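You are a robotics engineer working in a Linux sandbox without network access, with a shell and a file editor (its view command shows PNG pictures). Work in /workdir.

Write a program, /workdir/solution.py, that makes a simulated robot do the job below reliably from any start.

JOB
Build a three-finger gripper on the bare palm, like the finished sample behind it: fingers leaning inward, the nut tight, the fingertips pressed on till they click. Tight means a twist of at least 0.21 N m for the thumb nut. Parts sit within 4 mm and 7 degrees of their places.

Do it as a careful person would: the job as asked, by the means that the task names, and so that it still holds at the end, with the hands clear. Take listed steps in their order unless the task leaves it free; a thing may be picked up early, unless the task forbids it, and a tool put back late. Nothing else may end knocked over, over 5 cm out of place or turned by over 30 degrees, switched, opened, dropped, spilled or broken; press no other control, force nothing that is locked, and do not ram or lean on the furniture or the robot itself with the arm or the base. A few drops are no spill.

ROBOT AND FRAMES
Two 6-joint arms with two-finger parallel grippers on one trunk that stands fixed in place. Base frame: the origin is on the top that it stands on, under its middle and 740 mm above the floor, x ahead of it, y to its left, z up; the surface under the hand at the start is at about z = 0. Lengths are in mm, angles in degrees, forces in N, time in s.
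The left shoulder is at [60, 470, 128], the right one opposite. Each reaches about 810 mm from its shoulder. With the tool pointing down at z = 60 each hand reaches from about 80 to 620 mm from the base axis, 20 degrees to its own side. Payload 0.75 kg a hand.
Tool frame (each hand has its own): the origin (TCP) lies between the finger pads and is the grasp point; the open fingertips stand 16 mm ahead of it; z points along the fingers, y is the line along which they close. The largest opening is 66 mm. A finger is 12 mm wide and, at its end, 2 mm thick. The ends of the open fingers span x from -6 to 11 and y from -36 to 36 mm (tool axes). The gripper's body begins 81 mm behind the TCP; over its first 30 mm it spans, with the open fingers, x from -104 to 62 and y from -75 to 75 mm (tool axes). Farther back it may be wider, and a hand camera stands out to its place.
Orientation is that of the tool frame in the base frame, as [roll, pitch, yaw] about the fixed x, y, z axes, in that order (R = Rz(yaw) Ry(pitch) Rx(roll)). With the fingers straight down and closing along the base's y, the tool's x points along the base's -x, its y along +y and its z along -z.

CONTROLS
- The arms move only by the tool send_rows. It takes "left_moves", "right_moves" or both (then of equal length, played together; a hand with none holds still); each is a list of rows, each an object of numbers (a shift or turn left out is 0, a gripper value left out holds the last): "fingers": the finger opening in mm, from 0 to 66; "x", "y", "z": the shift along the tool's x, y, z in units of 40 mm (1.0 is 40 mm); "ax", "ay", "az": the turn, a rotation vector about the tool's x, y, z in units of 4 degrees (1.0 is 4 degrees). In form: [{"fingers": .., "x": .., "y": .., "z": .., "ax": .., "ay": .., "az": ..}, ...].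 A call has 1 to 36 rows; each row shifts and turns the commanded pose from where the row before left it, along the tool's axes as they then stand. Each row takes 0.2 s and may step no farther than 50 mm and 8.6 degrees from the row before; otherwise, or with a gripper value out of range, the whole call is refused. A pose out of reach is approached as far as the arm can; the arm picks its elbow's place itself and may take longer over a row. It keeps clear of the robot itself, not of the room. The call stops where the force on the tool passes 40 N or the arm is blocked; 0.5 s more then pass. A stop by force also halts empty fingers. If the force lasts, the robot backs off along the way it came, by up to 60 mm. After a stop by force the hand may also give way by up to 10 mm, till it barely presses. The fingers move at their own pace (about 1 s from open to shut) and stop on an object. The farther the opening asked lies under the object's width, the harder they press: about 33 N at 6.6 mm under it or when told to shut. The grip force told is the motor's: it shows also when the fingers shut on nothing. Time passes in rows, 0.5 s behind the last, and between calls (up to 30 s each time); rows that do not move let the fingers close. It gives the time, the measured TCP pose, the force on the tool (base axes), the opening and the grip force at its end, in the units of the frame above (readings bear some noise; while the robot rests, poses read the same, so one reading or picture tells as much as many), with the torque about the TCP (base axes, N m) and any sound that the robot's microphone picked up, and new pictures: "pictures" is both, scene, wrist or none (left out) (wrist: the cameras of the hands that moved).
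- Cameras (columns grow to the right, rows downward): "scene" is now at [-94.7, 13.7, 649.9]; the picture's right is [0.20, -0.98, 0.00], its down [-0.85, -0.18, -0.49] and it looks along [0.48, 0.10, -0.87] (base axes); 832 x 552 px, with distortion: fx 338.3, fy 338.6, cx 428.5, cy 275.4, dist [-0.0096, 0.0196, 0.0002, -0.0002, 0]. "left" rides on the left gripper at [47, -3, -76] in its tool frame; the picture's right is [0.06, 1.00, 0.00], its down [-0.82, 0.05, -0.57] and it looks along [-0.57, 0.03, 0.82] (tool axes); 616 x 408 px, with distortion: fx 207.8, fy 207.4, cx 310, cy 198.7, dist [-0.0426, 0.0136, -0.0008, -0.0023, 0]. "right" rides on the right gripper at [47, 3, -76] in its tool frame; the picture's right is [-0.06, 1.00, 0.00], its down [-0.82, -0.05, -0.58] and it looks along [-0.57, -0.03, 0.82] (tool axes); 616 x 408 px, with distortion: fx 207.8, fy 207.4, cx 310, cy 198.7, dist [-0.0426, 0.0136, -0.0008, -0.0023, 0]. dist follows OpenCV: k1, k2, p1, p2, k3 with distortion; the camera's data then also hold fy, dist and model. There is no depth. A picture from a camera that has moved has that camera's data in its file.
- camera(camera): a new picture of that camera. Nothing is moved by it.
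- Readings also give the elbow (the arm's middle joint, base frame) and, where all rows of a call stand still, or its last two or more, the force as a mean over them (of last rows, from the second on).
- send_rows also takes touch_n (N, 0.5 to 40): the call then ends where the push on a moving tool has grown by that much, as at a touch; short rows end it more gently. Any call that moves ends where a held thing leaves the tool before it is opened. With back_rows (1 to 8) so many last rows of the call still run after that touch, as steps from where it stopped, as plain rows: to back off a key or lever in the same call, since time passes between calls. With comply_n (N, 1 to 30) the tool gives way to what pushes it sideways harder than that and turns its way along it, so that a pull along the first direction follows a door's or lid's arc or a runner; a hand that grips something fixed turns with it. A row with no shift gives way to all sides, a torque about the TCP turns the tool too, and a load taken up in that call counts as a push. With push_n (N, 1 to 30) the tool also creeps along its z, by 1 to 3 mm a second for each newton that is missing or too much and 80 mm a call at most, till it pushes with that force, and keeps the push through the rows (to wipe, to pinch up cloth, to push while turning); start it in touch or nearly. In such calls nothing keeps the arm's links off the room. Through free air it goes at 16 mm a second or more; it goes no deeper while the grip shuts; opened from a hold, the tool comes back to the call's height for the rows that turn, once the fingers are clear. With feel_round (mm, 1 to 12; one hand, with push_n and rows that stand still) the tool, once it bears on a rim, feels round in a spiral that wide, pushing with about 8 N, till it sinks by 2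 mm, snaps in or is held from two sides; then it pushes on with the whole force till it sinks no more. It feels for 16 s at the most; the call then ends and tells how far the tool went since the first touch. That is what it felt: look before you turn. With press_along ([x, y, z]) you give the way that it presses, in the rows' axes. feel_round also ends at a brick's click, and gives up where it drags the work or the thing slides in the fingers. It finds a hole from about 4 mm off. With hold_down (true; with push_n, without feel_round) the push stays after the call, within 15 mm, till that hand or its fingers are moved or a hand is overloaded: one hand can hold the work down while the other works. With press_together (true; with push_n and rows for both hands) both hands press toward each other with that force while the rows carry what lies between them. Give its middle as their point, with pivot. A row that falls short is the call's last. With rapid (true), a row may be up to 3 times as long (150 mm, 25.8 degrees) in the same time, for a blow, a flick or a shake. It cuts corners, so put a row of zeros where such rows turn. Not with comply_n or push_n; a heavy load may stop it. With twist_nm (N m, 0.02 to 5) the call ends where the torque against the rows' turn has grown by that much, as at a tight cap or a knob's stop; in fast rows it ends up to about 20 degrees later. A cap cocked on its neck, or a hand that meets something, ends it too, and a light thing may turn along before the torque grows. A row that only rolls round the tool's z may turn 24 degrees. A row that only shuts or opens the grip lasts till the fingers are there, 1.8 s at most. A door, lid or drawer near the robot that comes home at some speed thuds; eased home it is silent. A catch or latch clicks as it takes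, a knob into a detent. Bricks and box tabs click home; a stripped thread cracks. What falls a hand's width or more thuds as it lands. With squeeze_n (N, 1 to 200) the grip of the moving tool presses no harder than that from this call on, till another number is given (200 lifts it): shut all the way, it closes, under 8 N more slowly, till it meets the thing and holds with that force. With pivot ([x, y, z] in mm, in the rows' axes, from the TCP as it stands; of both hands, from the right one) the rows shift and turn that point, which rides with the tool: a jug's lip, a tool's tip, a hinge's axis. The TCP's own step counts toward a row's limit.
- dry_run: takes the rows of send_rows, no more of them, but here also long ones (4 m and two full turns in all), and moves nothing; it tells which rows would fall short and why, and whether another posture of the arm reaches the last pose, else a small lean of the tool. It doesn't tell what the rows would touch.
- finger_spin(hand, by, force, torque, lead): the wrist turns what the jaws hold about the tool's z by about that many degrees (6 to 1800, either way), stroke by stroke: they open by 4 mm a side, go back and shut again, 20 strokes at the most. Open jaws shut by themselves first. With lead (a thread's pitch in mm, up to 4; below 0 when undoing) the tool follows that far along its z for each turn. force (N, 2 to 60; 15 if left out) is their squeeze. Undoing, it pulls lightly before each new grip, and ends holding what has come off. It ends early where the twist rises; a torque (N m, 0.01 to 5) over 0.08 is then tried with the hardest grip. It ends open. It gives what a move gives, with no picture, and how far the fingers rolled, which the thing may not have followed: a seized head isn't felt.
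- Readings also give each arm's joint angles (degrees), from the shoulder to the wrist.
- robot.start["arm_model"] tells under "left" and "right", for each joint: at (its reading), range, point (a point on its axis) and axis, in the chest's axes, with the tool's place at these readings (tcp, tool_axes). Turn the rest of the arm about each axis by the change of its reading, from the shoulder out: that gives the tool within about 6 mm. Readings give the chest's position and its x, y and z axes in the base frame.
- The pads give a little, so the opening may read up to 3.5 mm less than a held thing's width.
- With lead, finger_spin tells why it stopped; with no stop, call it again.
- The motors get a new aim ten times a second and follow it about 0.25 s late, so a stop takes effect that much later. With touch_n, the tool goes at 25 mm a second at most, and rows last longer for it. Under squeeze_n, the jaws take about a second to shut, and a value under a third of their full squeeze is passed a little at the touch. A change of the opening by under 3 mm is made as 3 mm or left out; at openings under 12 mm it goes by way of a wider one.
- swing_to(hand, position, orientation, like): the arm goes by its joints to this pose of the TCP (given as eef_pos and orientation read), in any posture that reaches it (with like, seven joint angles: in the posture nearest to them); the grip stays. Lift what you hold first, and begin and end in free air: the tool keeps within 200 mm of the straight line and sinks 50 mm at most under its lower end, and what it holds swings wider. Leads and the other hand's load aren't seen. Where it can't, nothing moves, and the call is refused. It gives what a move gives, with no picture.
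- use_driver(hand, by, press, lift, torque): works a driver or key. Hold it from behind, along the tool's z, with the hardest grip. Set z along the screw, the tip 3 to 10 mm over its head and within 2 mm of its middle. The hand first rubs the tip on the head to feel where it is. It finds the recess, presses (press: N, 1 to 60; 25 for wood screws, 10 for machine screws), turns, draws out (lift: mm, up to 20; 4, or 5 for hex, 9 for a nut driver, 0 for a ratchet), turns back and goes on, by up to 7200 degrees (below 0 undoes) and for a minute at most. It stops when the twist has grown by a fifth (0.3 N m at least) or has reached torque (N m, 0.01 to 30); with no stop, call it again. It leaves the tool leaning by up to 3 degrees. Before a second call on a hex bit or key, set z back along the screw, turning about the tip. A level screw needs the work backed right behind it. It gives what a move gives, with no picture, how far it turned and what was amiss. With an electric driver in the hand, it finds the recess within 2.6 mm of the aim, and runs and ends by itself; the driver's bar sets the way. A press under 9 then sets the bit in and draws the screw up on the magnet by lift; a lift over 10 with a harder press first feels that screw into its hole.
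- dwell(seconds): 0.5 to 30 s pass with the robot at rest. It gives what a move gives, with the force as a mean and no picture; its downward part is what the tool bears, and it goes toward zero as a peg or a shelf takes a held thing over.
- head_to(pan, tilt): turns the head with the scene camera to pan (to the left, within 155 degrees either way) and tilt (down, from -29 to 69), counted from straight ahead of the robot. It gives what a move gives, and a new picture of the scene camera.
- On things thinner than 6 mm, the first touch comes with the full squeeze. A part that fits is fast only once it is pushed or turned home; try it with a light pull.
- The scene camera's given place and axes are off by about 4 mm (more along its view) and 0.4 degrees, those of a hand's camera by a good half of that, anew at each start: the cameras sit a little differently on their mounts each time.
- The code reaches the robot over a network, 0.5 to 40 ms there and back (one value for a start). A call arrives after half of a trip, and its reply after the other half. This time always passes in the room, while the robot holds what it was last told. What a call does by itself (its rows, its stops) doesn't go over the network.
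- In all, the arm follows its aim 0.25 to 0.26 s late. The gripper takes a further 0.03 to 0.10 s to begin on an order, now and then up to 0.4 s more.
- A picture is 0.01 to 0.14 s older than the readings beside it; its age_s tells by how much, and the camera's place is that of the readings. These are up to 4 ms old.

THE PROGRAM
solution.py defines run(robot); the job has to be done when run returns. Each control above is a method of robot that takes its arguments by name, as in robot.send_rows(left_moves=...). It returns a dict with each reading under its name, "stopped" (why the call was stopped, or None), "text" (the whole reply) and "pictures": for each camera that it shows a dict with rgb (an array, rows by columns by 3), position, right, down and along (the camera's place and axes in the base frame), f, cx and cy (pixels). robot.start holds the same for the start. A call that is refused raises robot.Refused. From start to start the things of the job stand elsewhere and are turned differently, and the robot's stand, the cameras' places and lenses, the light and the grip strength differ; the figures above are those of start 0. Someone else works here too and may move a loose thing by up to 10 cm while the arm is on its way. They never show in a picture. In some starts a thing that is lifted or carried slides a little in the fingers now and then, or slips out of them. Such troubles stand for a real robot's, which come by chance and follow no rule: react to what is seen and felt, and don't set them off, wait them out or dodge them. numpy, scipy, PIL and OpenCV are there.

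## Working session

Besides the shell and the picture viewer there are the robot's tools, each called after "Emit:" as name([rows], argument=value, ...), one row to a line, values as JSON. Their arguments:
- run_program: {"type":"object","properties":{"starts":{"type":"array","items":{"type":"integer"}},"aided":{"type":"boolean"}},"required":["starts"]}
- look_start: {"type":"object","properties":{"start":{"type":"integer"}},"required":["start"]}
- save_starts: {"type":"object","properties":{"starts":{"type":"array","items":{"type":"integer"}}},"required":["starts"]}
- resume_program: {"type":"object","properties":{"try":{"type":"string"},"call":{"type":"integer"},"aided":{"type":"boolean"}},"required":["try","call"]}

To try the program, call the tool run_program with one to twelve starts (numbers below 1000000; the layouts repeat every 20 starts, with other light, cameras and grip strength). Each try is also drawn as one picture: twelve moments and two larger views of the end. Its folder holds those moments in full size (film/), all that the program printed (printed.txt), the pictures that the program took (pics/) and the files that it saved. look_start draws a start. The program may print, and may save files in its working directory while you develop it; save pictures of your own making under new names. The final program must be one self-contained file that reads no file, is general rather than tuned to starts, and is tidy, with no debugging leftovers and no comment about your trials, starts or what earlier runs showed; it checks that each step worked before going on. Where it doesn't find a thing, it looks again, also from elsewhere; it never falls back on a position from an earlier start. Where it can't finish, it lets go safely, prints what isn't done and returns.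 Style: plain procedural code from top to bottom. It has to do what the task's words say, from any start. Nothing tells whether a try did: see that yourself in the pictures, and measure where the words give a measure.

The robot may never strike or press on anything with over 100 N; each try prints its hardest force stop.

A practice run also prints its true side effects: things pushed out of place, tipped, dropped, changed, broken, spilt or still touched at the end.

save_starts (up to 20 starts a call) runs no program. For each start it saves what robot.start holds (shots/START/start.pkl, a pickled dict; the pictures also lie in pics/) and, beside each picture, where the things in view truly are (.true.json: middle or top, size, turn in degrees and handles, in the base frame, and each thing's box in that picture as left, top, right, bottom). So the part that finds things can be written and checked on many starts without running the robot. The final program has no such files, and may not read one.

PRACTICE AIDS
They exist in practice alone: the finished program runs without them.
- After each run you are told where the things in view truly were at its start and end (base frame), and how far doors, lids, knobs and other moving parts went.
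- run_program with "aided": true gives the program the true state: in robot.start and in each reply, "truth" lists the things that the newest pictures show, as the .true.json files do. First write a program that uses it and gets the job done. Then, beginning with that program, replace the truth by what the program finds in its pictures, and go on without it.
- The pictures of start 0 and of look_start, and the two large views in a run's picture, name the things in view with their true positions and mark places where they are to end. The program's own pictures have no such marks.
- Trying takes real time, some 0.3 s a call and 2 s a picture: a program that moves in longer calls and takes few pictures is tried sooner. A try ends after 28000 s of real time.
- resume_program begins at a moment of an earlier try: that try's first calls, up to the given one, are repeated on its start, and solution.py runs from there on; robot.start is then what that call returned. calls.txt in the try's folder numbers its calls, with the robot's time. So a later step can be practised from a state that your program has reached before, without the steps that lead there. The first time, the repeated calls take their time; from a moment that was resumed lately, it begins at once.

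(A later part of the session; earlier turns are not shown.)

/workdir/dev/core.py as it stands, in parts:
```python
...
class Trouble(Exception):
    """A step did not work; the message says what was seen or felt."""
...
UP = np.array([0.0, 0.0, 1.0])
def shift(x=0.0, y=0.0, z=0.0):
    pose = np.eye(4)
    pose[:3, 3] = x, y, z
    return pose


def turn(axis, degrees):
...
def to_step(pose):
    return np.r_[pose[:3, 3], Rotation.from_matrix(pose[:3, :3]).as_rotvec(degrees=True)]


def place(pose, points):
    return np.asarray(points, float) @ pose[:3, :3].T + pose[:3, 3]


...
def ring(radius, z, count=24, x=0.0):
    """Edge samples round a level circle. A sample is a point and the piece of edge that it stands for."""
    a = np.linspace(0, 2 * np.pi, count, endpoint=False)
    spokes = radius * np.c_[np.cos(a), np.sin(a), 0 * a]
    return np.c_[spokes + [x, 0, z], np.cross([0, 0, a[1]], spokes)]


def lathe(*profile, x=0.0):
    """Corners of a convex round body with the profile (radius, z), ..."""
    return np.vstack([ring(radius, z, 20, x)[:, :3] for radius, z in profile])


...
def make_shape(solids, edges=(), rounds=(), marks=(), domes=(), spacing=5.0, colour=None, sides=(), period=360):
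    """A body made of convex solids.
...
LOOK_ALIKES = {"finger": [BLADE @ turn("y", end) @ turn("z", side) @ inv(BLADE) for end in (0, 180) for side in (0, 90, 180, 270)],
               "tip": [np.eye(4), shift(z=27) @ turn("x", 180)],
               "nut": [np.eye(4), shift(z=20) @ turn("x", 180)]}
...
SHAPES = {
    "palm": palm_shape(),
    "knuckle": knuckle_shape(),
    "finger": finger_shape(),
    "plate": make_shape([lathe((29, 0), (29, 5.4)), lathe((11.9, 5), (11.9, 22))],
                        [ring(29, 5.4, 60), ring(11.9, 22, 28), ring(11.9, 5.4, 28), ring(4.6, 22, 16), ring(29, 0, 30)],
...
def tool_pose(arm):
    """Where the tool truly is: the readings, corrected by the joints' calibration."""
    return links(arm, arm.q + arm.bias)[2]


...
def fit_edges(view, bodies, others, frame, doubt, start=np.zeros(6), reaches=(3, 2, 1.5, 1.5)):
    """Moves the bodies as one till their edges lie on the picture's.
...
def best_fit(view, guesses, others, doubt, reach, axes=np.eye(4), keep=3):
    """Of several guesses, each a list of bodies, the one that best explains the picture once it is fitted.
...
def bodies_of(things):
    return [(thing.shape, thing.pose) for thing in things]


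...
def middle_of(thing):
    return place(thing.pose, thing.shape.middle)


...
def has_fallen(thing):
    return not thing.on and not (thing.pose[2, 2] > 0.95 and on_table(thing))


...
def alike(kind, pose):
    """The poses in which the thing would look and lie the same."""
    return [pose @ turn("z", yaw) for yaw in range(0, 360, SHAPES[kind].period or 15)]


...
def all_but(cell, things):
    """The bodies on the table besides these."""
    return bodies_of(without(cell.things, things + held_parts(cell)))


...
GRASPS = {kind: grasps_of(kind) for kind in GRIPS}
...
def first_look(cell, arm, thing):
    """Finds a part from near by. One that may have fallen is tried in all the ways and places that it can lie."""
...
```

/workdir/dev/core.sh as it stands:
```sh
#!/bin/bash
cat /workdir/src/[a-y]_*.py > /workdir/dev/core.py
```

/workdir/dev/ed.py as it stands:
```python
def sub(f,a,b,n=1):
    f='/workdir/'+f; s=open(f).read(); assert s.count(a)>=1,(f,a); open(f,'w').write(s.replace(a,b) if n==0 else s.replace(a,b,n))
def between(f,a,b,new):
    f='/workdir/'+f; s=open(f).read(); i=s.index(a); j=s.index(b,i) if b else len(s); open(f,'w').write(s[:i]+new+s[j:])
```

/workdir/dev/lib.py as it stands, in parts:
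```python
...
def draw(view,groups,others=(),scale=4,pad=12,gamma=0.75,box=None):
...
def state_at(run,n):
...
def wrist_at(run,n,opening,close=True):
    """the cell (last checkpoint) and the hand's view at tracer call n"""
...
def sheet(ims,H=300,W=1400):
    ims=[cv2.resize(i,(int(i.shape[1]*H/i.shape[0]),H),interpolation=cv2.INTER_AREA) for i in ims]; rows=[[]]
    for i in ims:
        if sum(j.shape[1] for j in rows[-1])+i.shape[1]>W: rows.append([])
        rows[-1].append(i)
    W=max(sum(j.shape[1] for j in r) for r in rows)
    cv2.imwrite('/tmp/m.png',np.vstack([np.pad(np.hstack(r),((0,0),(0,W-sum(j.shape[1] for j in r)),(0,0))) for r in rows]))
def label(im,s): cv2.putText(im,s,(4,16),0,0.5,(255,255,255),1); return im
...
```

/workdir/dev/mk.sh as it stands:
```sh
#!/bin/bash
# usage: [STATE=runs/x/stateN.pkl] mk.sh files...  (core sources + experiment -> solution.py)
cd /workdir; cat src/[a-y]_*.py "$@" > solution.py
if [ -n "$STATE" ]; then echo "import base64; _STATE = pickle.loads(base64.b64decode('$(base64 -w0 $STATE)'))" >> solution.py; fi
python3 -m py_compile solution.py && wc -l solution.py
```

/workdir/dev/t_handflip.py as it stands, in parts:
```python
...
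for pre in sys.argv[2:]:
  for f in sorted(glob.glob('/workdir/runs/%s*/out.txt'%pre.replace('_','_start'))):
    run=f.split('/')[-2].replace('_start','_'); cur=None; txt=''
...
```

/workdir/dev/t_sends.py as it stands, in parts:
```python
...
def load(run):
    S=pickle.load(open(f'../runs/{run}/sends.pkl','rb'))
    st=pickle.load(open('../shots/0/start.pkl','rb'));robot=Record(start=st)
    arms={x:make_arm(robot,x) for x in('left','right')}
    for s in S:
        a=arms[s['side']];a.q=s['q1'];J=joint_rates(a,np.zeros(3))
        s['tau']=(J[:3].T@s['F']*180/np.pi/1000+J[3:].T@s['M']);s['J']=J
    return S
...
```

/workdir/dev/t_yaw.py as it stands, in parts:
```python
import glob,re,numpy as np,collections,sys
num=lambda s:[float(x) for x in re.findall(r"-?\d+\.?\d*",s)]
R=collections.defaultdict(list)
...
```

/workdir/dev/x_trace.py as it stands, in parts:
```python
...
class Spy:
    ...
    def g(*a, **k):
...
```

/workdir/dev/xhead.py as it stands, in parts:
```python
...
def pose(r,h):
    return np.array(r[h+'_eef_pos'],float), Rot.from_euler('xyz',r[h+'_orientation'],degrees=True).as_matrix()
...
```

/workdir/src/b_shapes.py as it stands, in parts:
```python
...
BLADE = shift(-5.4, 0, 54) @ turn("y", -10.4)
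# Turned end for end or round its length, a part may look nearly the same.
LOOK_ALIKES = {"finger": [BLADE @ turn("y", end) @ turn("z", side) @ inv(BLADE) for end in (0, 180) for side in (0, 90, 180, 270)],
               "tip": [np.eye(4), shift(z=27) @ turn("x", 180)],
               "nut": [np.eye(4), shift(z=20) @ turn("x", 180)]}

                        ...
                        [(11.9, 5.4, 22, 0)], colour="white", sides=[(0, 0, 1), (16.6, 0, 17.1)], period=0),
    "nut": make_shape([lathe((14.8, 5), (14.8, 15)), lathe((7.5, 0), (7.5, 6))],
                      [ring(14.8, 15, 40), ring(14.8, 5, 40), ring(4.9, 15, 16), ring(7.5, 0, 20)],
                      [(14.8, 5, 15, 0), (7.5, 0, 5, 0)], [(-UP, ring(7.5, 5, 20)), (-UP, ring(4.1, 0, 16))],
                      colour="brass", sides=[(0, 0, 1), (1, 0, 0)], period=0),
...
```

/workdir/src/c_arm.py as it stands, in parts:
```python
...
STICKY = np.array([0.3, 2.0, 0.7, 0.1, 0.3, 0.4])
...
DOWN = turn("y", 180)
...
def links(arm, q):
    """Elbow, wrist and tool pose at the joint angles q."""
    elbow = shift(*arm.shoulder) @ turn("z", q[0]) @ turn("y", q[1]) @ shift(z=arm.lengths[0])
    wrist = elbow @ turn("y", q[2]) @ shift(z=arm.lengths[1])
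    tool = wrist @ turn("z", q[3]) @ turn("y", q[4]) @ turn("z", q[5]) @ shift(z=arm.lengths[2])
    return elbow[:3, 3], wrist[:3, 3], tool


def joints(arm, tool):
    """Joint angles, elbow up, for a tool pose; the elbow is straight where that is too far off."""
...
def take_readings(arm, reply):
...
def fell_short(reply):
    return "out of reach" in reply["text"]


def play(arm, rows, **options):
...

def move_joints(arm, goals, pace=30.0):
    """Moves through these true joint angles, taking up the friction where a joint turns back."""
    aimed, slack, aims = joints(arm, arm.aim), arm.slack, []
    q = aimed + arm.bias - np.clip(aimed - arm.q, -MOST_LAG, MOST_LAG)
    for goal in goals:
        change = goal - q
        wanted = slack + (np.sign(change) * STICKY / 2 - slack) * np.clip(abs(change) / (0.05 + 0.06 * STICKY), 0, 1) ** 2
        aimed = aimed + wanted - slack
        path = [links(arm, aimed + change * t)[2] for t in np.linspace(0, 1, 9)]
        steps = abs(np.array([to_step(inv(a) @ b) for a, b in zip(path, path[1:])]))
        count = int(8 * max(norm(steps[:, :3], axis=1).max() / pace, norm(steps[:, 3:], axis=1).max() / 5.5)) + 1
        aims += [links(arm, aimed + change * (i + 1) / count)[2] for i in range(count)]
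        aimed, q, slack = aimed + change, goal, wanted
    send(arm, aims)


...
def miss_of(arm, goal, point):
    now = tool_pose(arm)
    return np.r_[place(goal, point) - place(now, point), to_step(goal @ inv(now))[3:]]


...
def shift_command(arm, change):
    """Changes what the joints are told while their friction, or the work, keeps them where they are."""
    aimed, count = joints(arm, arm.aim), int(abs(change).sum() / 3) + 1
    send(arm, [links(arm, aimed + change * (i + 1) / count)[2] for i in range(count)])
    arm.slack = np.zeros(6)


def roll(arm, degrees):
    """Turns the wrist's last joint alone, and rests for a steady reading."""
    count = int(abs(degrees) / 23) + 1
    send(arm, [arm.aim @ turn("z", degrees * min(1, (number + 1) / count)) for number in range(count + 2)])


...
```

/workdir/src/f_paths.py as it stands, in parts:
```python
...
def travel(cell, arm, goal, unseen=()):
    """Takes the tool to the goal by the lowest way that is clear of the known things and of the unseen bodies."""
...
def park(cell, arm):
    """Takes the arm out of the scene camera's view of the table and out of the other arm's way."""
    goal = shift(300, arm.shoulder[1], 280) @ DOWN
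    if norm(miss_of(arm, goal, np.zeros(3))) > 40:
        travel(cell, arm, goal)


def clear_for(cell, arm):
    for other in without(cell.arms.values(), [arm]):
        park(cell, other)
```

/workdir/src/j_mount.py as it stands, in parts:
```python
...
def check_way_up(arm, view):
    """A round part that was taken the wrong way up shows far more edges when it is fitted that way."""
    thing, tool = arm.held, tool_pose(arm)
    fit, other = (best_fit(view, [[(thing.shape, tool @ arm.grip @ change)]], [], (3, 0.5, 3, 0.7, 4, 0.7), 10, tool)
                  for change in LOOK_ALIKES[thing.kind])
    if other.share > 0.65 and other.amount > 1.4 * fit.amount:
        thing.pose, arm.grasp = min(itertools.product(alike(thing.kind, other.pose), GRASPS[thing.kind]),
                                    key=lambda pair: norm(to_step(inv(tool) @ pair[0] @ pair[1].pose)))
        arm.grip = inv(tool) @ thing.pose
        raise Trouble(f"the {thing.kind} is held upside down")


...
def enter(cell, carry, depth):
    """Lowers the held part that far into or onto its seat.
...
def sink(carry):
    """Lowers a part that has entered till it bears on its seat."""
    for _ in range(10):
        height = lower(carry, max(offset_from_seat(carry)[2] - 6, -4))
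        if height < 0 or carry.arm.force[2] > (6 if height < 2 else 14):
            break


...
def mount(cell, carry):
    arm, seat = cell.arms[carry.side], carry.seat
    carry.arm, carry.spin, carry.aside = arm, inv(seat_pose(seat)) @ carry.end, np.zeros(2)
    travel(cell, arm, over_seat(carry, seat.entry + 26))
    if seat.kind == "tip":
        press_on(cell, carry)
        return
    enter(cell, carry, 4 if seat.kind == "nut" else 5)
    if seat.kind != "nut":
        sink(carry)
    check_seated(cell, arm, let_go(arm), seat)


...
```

View /tmp/m.png

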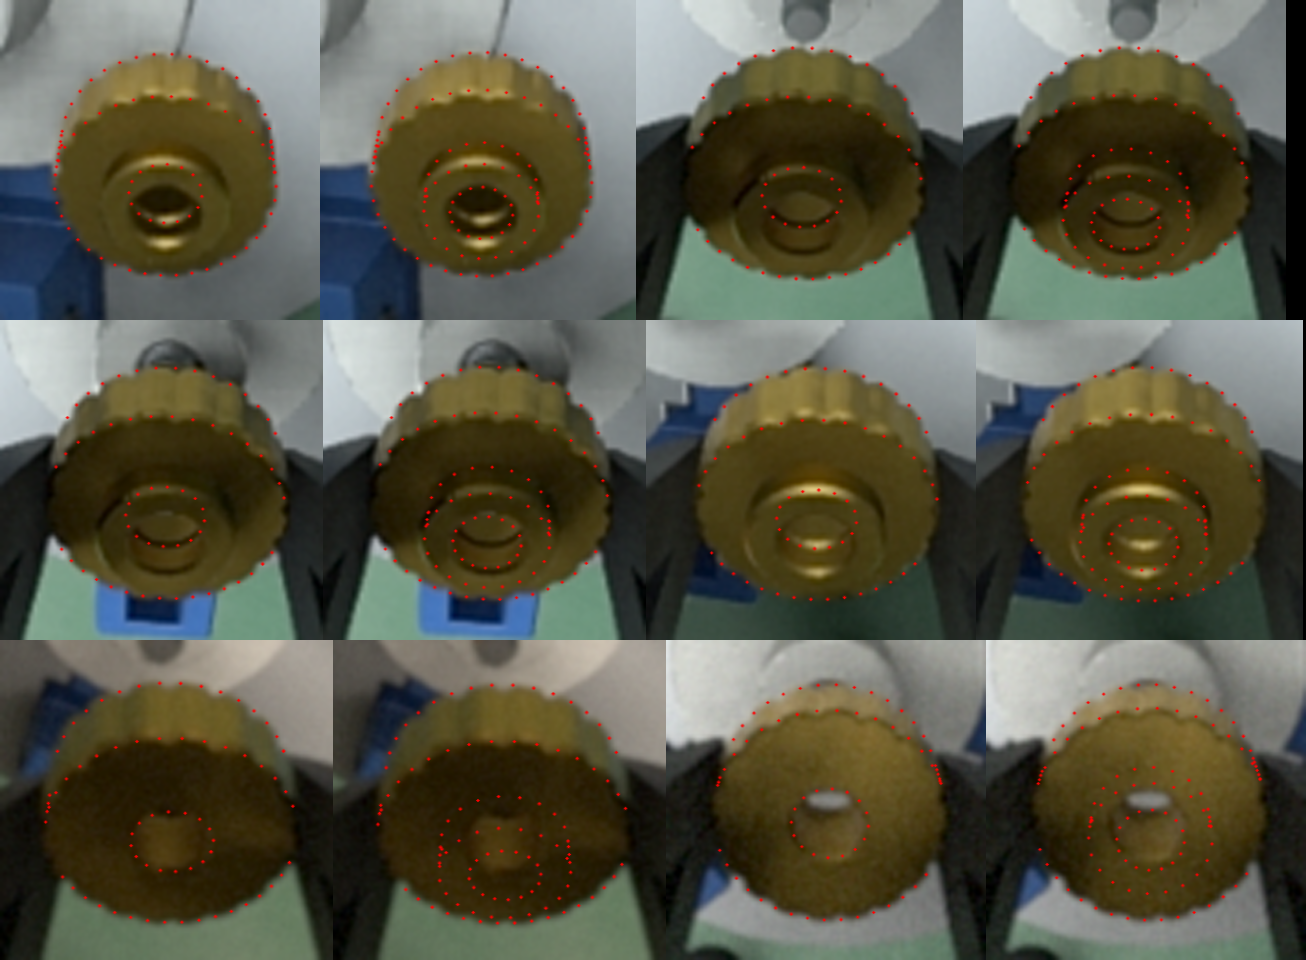

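```bash
cd /workdir/dev && export OMP_NUM_THREADS=1 && cat > t_nutgeo.py <<'E'
from lib import *
def nut(r,h,hole,top=4.9,foot=True):
    return make_shape([lathe((14.8, h), (14.8, h+10)), lathe((r, 0), (r, h+1))],
                      [ring(14.8, h+10, 40), ring(14.8, h, 40), ring(top, h+10, 16), ring(r, 0, 24)],
                      [(14.8, h, h+10, 0), (r, 0, h, 0)], ([(-UP, ring(r, h, 24))] if foot else [])+[(-UP, ring(hole, 0, 16))],
                      colour="brass", sides=[(0, 0, 1), (1, 0, 0)], period=0)
sh=SHAPES['nut']; data=[]
for run,n,op,start,fl in (('036_208',270,49.6,(254,90,65),1),('036_208',272,49.6,(254,90,65),1),('036_208',280,28.6,None,1),('036_208',285,28.6,None,1),('036_208',278,28.6,None,1),
     ('036_207',232,28.6,None,165),('036_207',234,28.6,None,165),('036_207',257,28.6,None,150),('036_207',260,28.6,None,150)):
    cell,arm,v=wrist_at(run,n,op); T=tool_pose(arm)
    gs=[[(sh,shift(*(np.array(start)-place(T@inv(g.pose),sh.middle)) if start else (0,0,0))@T@inv(g.pose))] for g in GRASPS['nut'] if (g.pitch<=30 if fl==1 else g.pitch==fl)]
    fit=best_fit(v,gs,[],(3,3,3,4,4,4),10,T,keep=8)
    data.append((v,T,fit.pose@(LOOK_ALIKES['nut'][1] if fl==1 else np.eye(4))))
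for h in (4,5,6):
  for r in (7.5,8,8.5,9):
    out=[]
    for hole in (4.1,4.5,4.9):
        s=nut(r,h,hole)
        f=[fit_edges(v,[(s,P@shift(z=5-h))],[],P@shift(z=8),(2,2,2,3,3,1)) for v,T,P in data]
        out.append((round(np.mean([x.share for x in f]),3),round(np.mean([x.amount for x in f]),1)))
    print(h,r,out)
E
python3 t_nutgeo.py | sed 's/np.float64//g'
```

```text
4 7.5 [((0.615), (62.7)), ((0.644), (66.0)), ((0.652), (67.1))]
4 8 [((0.65), (65.9)), ((0.664), (68.3)), ((0.659), (67.5))]
4 8.5 [((0.68), (69.7)), ((0.716), (73.7)), ((0.719), (73.9))]
4 9 [((0.627), (64.3)), ((0.65), (67.2)), ((0.662), (68.6))]
5 7.5 [((0.6), (61.2)), ((0.629), (63.9)), ((0.657), (67.0))]
5 8 [((0.684), (69.5)), ((0.672), (69.0)), ((0.711), (73.2))]
5 8.5 [((0.676), (68.9)), ((0.69), (70.4)), ((0.735), (75.3))]
5 9 [((0.6), (61.4)), ((0.587), (60.2)), ((0.651), (67.1))]
6 7.5 [((0.617), (62.7)), ((0.625), (63.7)), ((0.663), (67.3))]
6 8 [((0.648), (66.1)), ((0.671), (68.7)), ((0.731), (74.9))]
6 8.5 [((0.658), (66.5)), ((0.664), (67.3)), ((0.695), (70.2))]
6 9 [((0.594), (60.3)), ((0.593), (60.5)), ((0.601), (60.9))]
```

```bash
cd /workdir && export OMP_NUM_THREADS=1 OPENBLAS_NUM_THREADS=1 && mkdir -p dev/keep/src_run036 && cp src/* dev/keep/src_run036/ && PYTHONPATH=dev python3 - <<'E'
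from ed import *
sub('src/b_shapes.py','''    "nut": make_shape([lathe((14.8, 5), (14.8, 15)), lathe((7.5, 0), (7.5, 6))],
                      [ring(14.8, 15, 40), ring(14.8, 5, 40), ring(4.9, 15, 16), ring(7.5, 0, 20)],
                      [(14.8, 5, 15, 0), (7.5, 0, 5, 0)], [(-UP, ring(7.5, 5, 20)), (-UP, ring(4.1, 0, 16))],''','''    "nut": make_shape([lathe((14.8, 5), (14.8, 15)), lathe((8.3, 0), (8.3, 6))],
                      [ring(14.8, 15, 40), ring(14.8, 5, 40), ring(4.9, 15, 16), ring(8.3, 0, 24)],
                      [(14.8, 5, 15, 0), (8.3, 0, 5, 0)], [(-UP, ring(8.3, 5, 24)), (-UP, ring(4.9, 0, 16))],''')
E
dev/core.sh; cd dev; timeout 550 python3 t_handflip.py nut 036 033 027 2>&1 | cut -c1-200 | head -50; cat ed.py
```

```text
036_207 p0 | 201 0.69/48 0.39/43
036_207 p165 | 232 0.42/41 0.50/30 | 234 0.55/53 0.57/35
036_207 p150 | 257 0.53/52 0.45/29 | 260 0.69/54 0.74/34
036_207 p90 | 279 0.75/49 0.65/62 *** | 281 0.54/50 0.65/44
036_207 p45 | 305 0.70/46 0.35/35 | 307 0.77/51 0.50/49 | 311 0.80/54 0.39/41
036_208 p0 | 206 0.79/54 0.39/42
036_208 p15 | 278 0.69/44 0.76/80 *** | 280 0.73/46 0.64/67 *** | 285 0.74/47 0.65/68 ***
036_209 p30 | 151 0.94/63 0.54/52 | 153 0.76/50 0.40/39 | 158 0.83/54 0.43/42
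036_210 p15 | 182 0.79/50 0.39/42 | 184 0.62/38 0.40/42 | 189 0.55/35 0.33/34
036_211 p15 | 225 0.75/49 0.41/44 | 227 0.64/42 0.36/38 | 231 0.64/42 0.38/42
036_212 p30 | 167 0.83/52 0.47/43
036_212 p30 | 196 0.84/53 0.44/41 | 198 0.84/54 0.47/45 | 202 0.90/57 0.52/49
036_213 p30 | 188 0.83/51 0.42/40 | 190 0.84/51 0.40/38 | 194 0.82/50 0.39/38
036_214 p0 | 160 0.71/48 0.38/41
036_214 p0 | 190 0.69/45 0.38/41 | 192 0.68/47 0.40/43 | 197 0.60/41 0.39/42
036_216 p15 | 276 0.89/59 0.45/49
033_195 p15 | 155 0.90/56 0.44/46 | 157 0.65/41 0.33/34 | 162 0.70/44 0.36/38
033_196 p15 | 186 0.92/58 0.44/47 | 188 0.60/38 0.35/37 | 193 0.62/40 0.33/36
033_197 p15 | 165 0.54/37 0.34/38 | 167 0.53/37 0.36/40 | 172 0.51/36 0.34/39
033_198 p0 | 279 0.73/48 0.39/42 | 281 0.81/52 0.44/46 | 286 0.70/46 0.50/54 ***
033_199 p0 | 182 0.80/56 0.40/45 | 184 0.73/50 0.37/41 | 189 0.78/54 0.43/47
033_200 p15 | 193 0.66/42 0.32/34 | 195 0.72/45 0.43/45 | 199 0.70/44 0.40/42
033_201 p15 | 151 0.77/50 0.45/48 | 153 0.77/49 0.47/51 | 157 0.70/45 0.45/48
033_202 p15 | 158 0.76/49 0.46/50 | 160 0.73/51 0.42/47 | 164 0.80/55 0.46/51
033_203 p15 | 151 0.77/49 0.50/54 | 153 0.73/47 0.42/45 | 157 0.74/47 0.47/50
033_204 p0 | 167 0.68/48 0.40/46 | 169 0.74/52 0.43/49 | 174 0.69/51 0.39/44
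033_205 p30 | 180 0.78/54 0.48/47 | 182 0.78/54 0.46/44 | 187 0.75/50 0.45/44
033_206 p0 | 174 0.80/55 0.40/44 | 176 0.73/49 0.38/40 | 181 0.79/53 0.45/48
027_178 p0 | 196 0.63/45 0.37/41 | 198 0.63/42 0.41/45 | 202 0.66/44 0.38/41
027_179 p0 | 151 0.74/51 0.42/46 | 153 0.75/51 0.40/44 | 158 0.69/48 0.42/46
027_187 p0 | 157 0.76/51 0.41/44 | 159 0.71/47 0.40/42 | 164 0.70/46 0.43/46
027_188 p0 | 150 0.80/54 0.46/50 | 152 0.64/41 0.43/46 | 157 0.68/44 0.40/43
027_189 p30 | 159 0.95/62 0.53/50 | 162 0.84/54 0.42/41 | 166 0.87/57 0.52/50
027_190 p15 | 171 0.84/53 0.40/43 | 173 0.71/47 0.35/39 | 178 0.69/44 0.35/38
027_191 p15 | 172 0.75/47 0.46/49 | 174 0.66/41 0.40/42 | 178 0.67/42 0.38/40
027_192 p30 | 168 0.79/50 0.45/42 | 170 0.68/42 0.40/39 | 174 0.71/46 0.37/36
027_193 p30 | 148 0.74/45 0.45/43 | 150 0.61/39 0.34/33 | 155 0.63/42 0.31/32
027_194 p0 | 174 0.74/48 0.38/40 | 176 0.72/47 0.37/39 | 180 0.66/43 0.40/42
def sub(f,a,b,n=1):
    f='/workdir/'+f; s=open(f).read(); assert s.count(a)>=1,(f,a); open(f,'w').write(s.replace(a,b) if n==0 else s.replace(a,b,n))
def between(f,a,b,new):
    f='/workdir/'+f; s=open(f).read(); i=s.index(a); j=s.index(b,i) if b else len(s); open(f,'w').write(s[:i]+new+s[j:])
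```

```bash
cd /workdir && export OMP_NUM_THREADS=1 OPENBLAS_NUM_THREADS=1 && PYTHONPATH=dev python3 - <<'E'
from ed import *
sub('src/b_shapes.py','''LOOK_ALIKES = {"finger": [BLADE @ turn("y", end) @ turn("z", side) @ inv(BLADE) for end in (0, 180) for side in (0, 90, 180, 270)],
''','''LOOK_ALIKES = {"finger": [BLADE @ turn("y", end) @ turn("z", side) @ inv(BLADE) for end in (0, 180) for side in (0, 90, 180, 270)],
               "knuckle": [turn("z", side) for side in (0, 90, 180, 270)],
''')
sub('src/j_mount.py','other.share > 0.65 and other.amount > 1.4 * fit.amount','other.share > 0.6 and other.amount > 1.35 * fit.amount')
E
dev/core.sh; cd dev; cat > t_first.py <<'E'
from lib import *
import re,core
num=lambda s:[float(x) for x in re.findall(r"-?\d+\.?\d*",s)]
kind=sys.argv[1]; ims=[]
class A: pass
for pre in sys.argv[2:]:
  for f in sorted(glob.glob('/workdir/runs/%s*/out.txt'%pre.replace('_','_start'))):
    run=f.split('/')[-2].replace('_start','_'); w=24; txt=''; ex=False; seen=0
    for l in open(f):
        t=l.split()
        if t[1]=='plan': w=float(t[7]); ex=False
        if t[1]=='examine': ex=True
        if t[1]!='first' or t[2]!=kind or ex: continue
        seen+=1
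        if seen>6: break
        n=int(t[0]); x=num(l.split('share')[1])
        try: cell,arm,v=wrist_at(run,n,w+20)
        except Exception as e: continue
        ths=[th for th in cell.things if th.kind==kind and not th.on]
        if not ths: continue
        thing=min(ths,key=lambda th:norm(middle_of(th)-x[1:4]))
        if norm(middle_of(thing)-x[1:4])>25: continue
        core.wrist_view=lambda arm:v
        P0=thing.pose; res=[]
        for ch in LOOK_ALIKES[kind][:1]+(LOOK_ALIKES[kind][1:3] if not has_fallen(thing) and kind=='knuckle' else []):
            thing.pose=P0@ch; thing.views=[]; thing.examined=has_fallen(thing); things=list(cell.things)
            try: first_look(cell,arm,thing)
            except Trouble: res.append('refuted'); cell.things=things; continue
            ang=min(norm(to_step(inv(P0)@p)[3:]) for p in alike(kind,thing.pose))
            fs=fit_edges(v,bodies_of([thing]),all_but(cell,[thing]),thing.pose,[1e-3]*6,reaches=(1.5,))
            res.append('%.0f/%.2f%s'%(ang,fs.share,'***' if ang>30 else ''))
            if ang>30: ims.append(label(draw(v,[bodies_of([thing])],scale=300),'%s %d'%(run,n)))
        txt+=' | %d (%.2f) %s'%(n,x[0],' '.join(res))
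    print(run,txt,flush=True)
if ims: sheet(ims[:24],H=220)
E
timeout 560 python3 t_first.py knuckle 036 033 2>&1 | cut -c1-250
```

```text
036_207  | 30 (0.95) 1/0.95 1/0.95 1/0.95 | 51 (0.89) 6/0.88 6/0.89 6/0.89 | 76 (0.96) 1/0.95 1/0.94 1/0.95 | 110 (0.77) 2/0.77 | 132 (0.91) 3/0.92
036_208  | 32 (0.97) 0/0.97 0/0.95 0/0.95 | 60 (0.96) 0/0.97 0/0.96 0/0.97 | 87 (0.91) 0/0.91 0/0.88 0/0.94 | 90 (0.90) 1/0.92 1/0.91 1/0.90 | 122 (0.84) 1/0.85 | 143 (0.93) 0/0.94 0/0.94 0/0.93
036_209  | 32 (0.84) 0/0.84 0/0.84 0/0.83 | 60 (0.94) 1/0.94 1/0.94 1/0.94 | 87 (0.77) 2/0.54 2/0.54 2/0.52
036_210  | 32 (0.98) 1/0.99 1/0.99 1/0.99 | 61 (0.95) 0/0.95 0/0.95 0/0.95 | 89 (0.86) 1/0.82 1/0.81 1/0.81
036_211  | 33 (0.98) 1/0.97 1/0.97 1/0.97 | 62 (0.96) 1/0.97 1/0.97 1/0.97 | 109 (0.94) 0/0.92 0/0.92 0/0.92 | 128 (0.91) 0/0.90 0/0.90 0/0.87
036_212  | 41 (0.90) 1/0.86 1/0.86 1/0.86 | 68 (0.92) 0/0.84 1/0.90 0/0.83 | 97 (0.95) 0/0.88 0/0.89 0/0.88
036_213  | 32 (0.96) 1/0.93 1/0.93 1/0.92 | 50 (0.95) 1/0.92 1/0.92 1/0.92 | 79 (0.86) 1/0.89 1/0.89 1/0.89 | 107 (0.96) 0/0.97 0/0.97 0/0.97
036_214  | 32 (0.87) 0/0.87 0/0.87 0/0.87 | 36 (0.90) 0/0.90 0/0.91 0/0.90 | 40 (0.91) 2/0.91 2/0.90 2/0.89 | 67 (0.72) 0/0.74 0/0.73 1/0.73 | 91 (0.83) 0/0.83 0/0.85 0/0.84
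036_215  | 32 (0.86) 180/0.95*** 180/0.95*** 180/0.95*** | 35 (0.89) 0/0.86 0/0.87 0/0.87 | 94 (0.86) 1/0.87 1/0.88 1/0.88 | 122 (0.90) 1/0.91 1/0.92 1/0.91 | 150 (0.61) 180/0.88*** 180/0.88*** 180/0.88*** | 385 (0.76) 179/0.93*** 179/0.93*** 179/0.9
036_216  | 32 (0.95) 2/0.93 2/0.93 2/0.93 | 60 (0.88) 0/0.88 0/0.88 0/0.88 | 87 (0.99) 1/0.99 1/0.99 1/0.99 | 118 (0.96) 1/0.96 | 139 (0.90) 1/0.90 | 172 (0.70) 3/0.79
033_195  | 32 (0.93) 1/0.95 1/0.95 1/0.94 | 58 (0.72) 1/0.74 1/0.75 1/0.75 | 85 (0.94) 1/0.95 1/0.95 1/0.95
033_196  | 32 (0.96) 5/0.98 5/0.98 5/0.98 | 74 (0.79) 1/0.81 1/0.82 1/0.81 | 102 (0.88) 1/0.90 1/0.91 1/0.90 | 120 (0.83) 1/0.83 1/0.82 1/0.82
033_197  | 33 (0.92) 0/0.92 0/0.92 0/0.92 | 69 (0.94) 1/0.86 1/0.85 1/0.86 | 99 (0.77) 1/0.80 1/0.77 0/0.82
033_198  | 32 (0.88) 0/0.86 0/0.87 0/0.86 | 172 (0.91) 1/0.92 1/0.91 1/0.92 | 197 (0.75) 1/0.78 1/0.78 1/0.76
033_199  | 40 (0.82) 1/0.85 1/0.85 1/0.85 | 66 (0.91) 2/0.90 2/0.89 2/0.89 | 92 (0.92) 1/0.89 1/0.88 1/0.87
033_200  | 32 (0.90) 3/0.92 3/0.92 3/0.92 | 59 (0.86) 1/0.75 1/0.75 1/0.75 | 103 (0.87) 2/0.81 3/0.80 2/0.81 | 122 (0.91) 0/0.90 0/0.90 0/0.90
033_201  | 31 (0.94) 0/0.91 0/0.91 0/0.91 | 58 (0.87) 1/0.87 1/0.87 1/0.87 | 86 (0.61) 1/0.70 1/0.69 1/0.70
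033_202  | 32 (0.91) 2/0.90 2/0.90 2/0.90 | 65 (0.66) 2/0.77 2/0.78 2/0.79 | 93 (0.95) 1/0.90 1/0.90 1/0.97
033_203  | 32 (0.91) 1/0.82 0/0.84 1/0.87 | 58 (0.86) 0/0.87 0/0.87 0/0.87 | 85 (0.89) 0/0.88 0/0.88 0/0.89
033_204  | 46 (0.95) 1/0.95 1/0.96 1/0.95 | 73 (0.96) 1/0.93 1/0.93 1/0.93 | 96 (0.94) 1/0.91 1/0.91 1/0.92
033_205  | 32 (0.98) 1/0.98 1/0.99 1/0.98 | 59 (0.77) 2/0.71 2/0.73 2/0.71 | 92 (0.77) 0/0.76 0/0.76 0/0.76 | 111 (0.92) 0/0.91 0/0.91 0/0.91
033_206  | 32 (0.60) 9/0.79 5/0.73 5/0.73 | 35 (0.89) 1/0.90 1/0.92 1/0.91 | 64 (0.92) 10/0.92 10/0.92 10/0.91 | 105 (0.92) 3/0.87 3/0.87 3/0.87
```

```bash
cd /workdir/dev && export OMP_NUM_THREADS=1 OPENBLAS_NUM_THREADS=1; timeout 280 python3 t_first.py nut 036 033 027 2>&1 | cut -c1-200; timeout 280 python3 t_handflip.py tip 036 033 2>&1 | grep '\*\*\*' | cut -c1-200
```

```text
036_207  | 191 (0.78) 0/0.84 | 221 (0.77) 6/0.63 | 224 (0.84) 7/0.77 | 247 (0.81) 3/0.88 | 270 (0.78) 1/0.78 | 295 (0.87) 1/0.87
036_208  | 198 (0.43) 0/0.48 | 248 (0.72) 2/0.84 | 270 (0.86) 177/0.83***
036_209  | 143 (0.85) 0/0.89
036_210  | 174 (0.65) 0/0.67
036_211  | 215 (0.77) 0/0.77
036_212  | 157 (0.78) 0/0.75 | 188 (0.75) 0/0.62
036_213  | 178 (0.71) 0/0.69
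036_214  | 152 (0.39) 0/0.44 | 180 (0.30) 0/0.31
036_215 
036_216  | 266 (0.86) 0/0.83
033_195  | 147 (0.93) 0/0.89
033_196  | 177 (0.82) 0/0.84
033_197  | 157 (0.56) 0/0.57
033_198  | 260 (0.93) 5/0.23 | 268 (0.90) 2/0.64 | 271 (0.71) 2/0.55
033_199  | 147 (0.91) 5/0.45 | 160 (0.98) 1/0.39 | 173 (0.82) 0/0.79
033_200  | 184 (0.62) 0/0.60
033_201  | 142 (0.69) 0/0.69
033_202  | 150 (0.85) 0/0.85
033_203  | 141 (0.71) 0/0.77
033_204  | 159 (0.75) 0/0.75
033_205  | 172 (0.65) 0/0.61
033_206  | 163 (0.95) 3/0.71 | 166 (0.89) 3/0.58
027_178  | 188 (0.74) 0/0.73
027_179  | 143 (0.69) 0/0.35
027_187  | 149 (0.88) 0/0.88
027_188  | 142 (0.63) 0/0.32
027_189  | 149 (0.89) 0/0.84
027_190  | 163 (0.69) 0/0.67
027_191  | 164 (0.79) 0/0.83
027_192  | 160 (0.72) 0/0.68
027_193  | 140 (0.49) 0/0.44
027_194  | 166 (0.56) 0/0.29
033_203 p0 | 365 1.00/31 0.48/31 | 367 0.94/29 0.55/36 *** | 372 1.00/32 0.57/40 ***
033_203 p0 | 395 1.00/28 0.44/27 | 397 1.00/28 0.52/33 *** | 402 1.00/33 0.51/35
033_203 p0 | 427 0.97/30 0.45/29 | 429 1.00/30 0.49/32 | 434 1.00/32 0.56/40 ***
```

```bash
cd /workdir && grep -n "arm.aim\|row_to\|play(" src/*.py | cut -c1-170
```

```text
src/c_arm.py:20:    arm.aim = arm.read
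src/c_arm.py:74:def play(arm, rows, **options):
src/c_arm.py:78:        arm.aim, arm.slack = arm.read, np.zeros(6)
src/c_arm.py:84:def row_to(arm, aim):
src/c_arm.py:86:    step, arm.aim = to_step(inv(arm.aim) @ aim) / [40, 40, 40, 4, 4, 4], aim
src/c_arm.py:93:        before, aimed = arm.q, joints(arm, arm.aim)
src/c_arm.py:94:        if fell_short(play(arm, [row_to(arm, aim) for aim in aims[first:first + 36]])):
src/c_arm.py:96:        arm.slack = np.clip(arm.slack + joints(arm, arm.aim) - aimed - (arm.q - before), -STICKY / 2, STICKY / 2)
src/c_arm.py:101:    aimed, slack, aims = joints(arm, arm.aim), arm.slack, []
src/c_arm.py:166:    play(arm, [{"fingers": float(min(opening, 66))}])
src/c_arm.py:171:    aimed, count = joints(arm, arm.aim), int(abs(change).sum() / 3) + 1
src/c_arm.py:179:    send(arm, [arm.aim @ turn("z", degrees * min(1, (number + 1) / count)) for number in range(count + 2)])
src/g_look.py:13:    picture = play(arm, [{}], pictures="wrist")["pictures"][arm.side]
src/j_mount.py:163:    sag, arm.clicked = joints(arm, arm.aim) - arm.q - arm.slack, False
src/j_mount.py:171:    shift_command(arm, arm.q + sag - joints(arm, arm.aim))
src/k_job.py:98:        play(arm, [{}])
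```

```bash
cd /workdir && PYTHONPATH=dev python3 - <<'E'
from ed import *
between('src/c_arm.py','def play(arm','def move_joints','''def play(arm, rows, aim=None, **options):
    """Plays rows that take the command to the aim. Where they stop or fall short, the robot sets the command back."""
    reply = arm.robot.send_rows(**{arm.side + "_moves": rows}, **options)
    take_readings(arm, reply)
    arm.aim = arm.aim if aim is None else aim
    if reply["stopped"] or fell_short(reply):
        in_place = not reply["stopped"] and "short by 0.0 mm" in reply["text"]
        arm.aim, arm.slack = shift(*(arm.aim - arm.read)[:3, 3] * in_place) @ arm.read, np.zeros(6)
    if reply["stopped"]:
        raise Trouble(f"the {arm.side} arm {reply['stopped']}")
    return reply


def row_between(start, end):
    step = to_step(inv(start) @ end) / [40, 40, 40, 4, 4, 4]
    return {name: value for name, value in zip(("x", "y", "z", "ax", "ay", "az"), step.tolist()) if abs(value) > 1e-9}


def send(arm, aims):
    """Commands the tool through these poses, one a row."""
    for first in range(0, len(aims), 36):
        before, aimed, path = arm.q, joints(arm, arm.aim), [arm.aim, *aims[first:first + 36]]
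        if fell_short(play(arm, [row_between(a, b) for a, b in zip(path, path[1:])], path[-1])):
            raise Trouble(f"the {arm.side} arm falls short of its aim")
        arm.slack = np.clip(arm.slack + joints(arm, arm.aim) - aimed - (arm.q - before), -STICKY / 2, STICKY / 2)


''')
sub('src/c_arm.py','''    """Moves through these true joint angles, taking up the friction where a joint turns back."""''','''    """Moves through these true joint angles, taking up the friction where a joint turns back: at speed, in its own row."""''')
sub('src/c_arm.py','.max() / 5.5)) + 1','.max() / 5.4)) + 1')
sub('src/c_arm.py','aims += [links(arm, aimed + change * (i + 1) / count)[2] for i in range(count)]\n        aimed, q','aims += [links(arm, aimed + change * i / count)[2] for i in range(0 if pace > 15 else 1, count + 1)]\n        aimed, q')
sub('src/c_arm.py','''def roll(arm''','''def sag_of(arm):
    """By how much the command leads the joints to bear the weight, while the hand touches nothing."""
    return joints(arm, arm.aim) - arm.q - arm.slack


def ease_off(arm, sag):
    shift_command(arm, arm.q + sag - joints(arm, arm.aim))


def roll(arm''')
sub('src/j_mount.py','sag, arm.clicked = joints(arm, arm.aim) - arm.q - arm.slack, False','sag, arm.clicked = sag_of(arm), False')
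sub('src/j_mount.py','    shift_command(arm, arm.q + sag - joints(arm, arm.aim))\n','    ease_off(arm, sag)\n')
sub('src/j_mount.py','''    enter(cell, carry, 4 if seat.kind == "nut" else 5)
    if seat.kind != "nut":
        sink(carry)
''','''    sag = sag_of(arm)
    enter(cell, carry, 4 if seat.kind == "nut" else 5)
    if seat.kind != "nut":
        sink(carry)
    ease_off(arm, sag)
''')
sub('src/f_paths.py','''    """Takes the arm out of the scene camera's view of the table and out of the other arm's way."""
    goal = shift(300, arm.shoulder[1], 280) @ DOWN
    if norm(miss_of(arm, goal, np.zeros(3))) > 40:
        travel(cell, arm, goal)
''','''    """Takes the arm out of the scene camera's view of the table and out of the other arm's way.

    It hardly sags there, so if it seems to, the count of its command has gone wrong and is begun anew.
    """
    goal = shift(300, arm.shoulder[1], 280) @ DOWN
    if norm(miss_of(arm, goal, np.zeros(3))) > 40:
        travel(cell, arm, goal)
        if abs(sag_of(arm)).max() > 3:
            arm.aim = links(arm, arm.q + arm.slack)[2]
''')
E
cd dev && ./core.sh && cat > t_park.py <<'E'
from lib import *
out=[]
for f in sorted(glob.glob('/workdir/runs/0[23]*/sends.pkl')):
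    run=f.split('/')[-2].replace('_start','_')
    try: S=pickle.load(open(f,'rb')); cell=state_at(run,100)
    except Exception: continue
    for side,arm in cell.arms.items():
        L=[abs(s['aims'][-1]-s['q1']).max() for s in S if s['side']==side and len(s['aims'])>=5 and norm(links(arm,s['q1']+arm.bias)[2][:3,3]-[300,arm.shoulder[1],280])<25]
        if L: out.append((round(max(L),1),run,side))
print(sorted(out)[::-1][:25])
E
python3 t_park.py | sed 's/np.float64//g'
```

```text
[((11.8), '025_179', 'left'), ((10.7), '036_214', 'right'), ((6.9), '020_107', 'right'), ((6.7), '023_148', 'right'), ((6.1), '024_167', 'right'), ((4.6), '024_168', 'left'), ((3.5), '036_216', 'right'), ((2.2), '036_214', 'left'), ((2.2), '033_196', 'right'), ((2.2), '027_191', 'left'), ((2.2), '025_178', 'left'), ((2.2), '021_129', 'left'), ((2.1), '022_130', 'right'), ((2.0), '033_195', 'left'), ((2.0), '025_173', 'left'), ((2.0), '023_145', 'right'), ((2.0), '022_131', 'left'), ((2.0), '021_128', 'right'), ((2.0), '020_120', 'left'), ((1.9), '036_211', 'left'), ((1.9), '027_179', 'right'), ((1.9), '023_149', 'left'), ((1.8), '036_215', 'right'), ((1.8), '033_199', 'left'), ((1.8), '033_195', 'right')]
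```

```bash
cd /workdir && dev/mk.sh dev/x_trace.py dev/x_drop.py
```

```text
2261 solution.py
```

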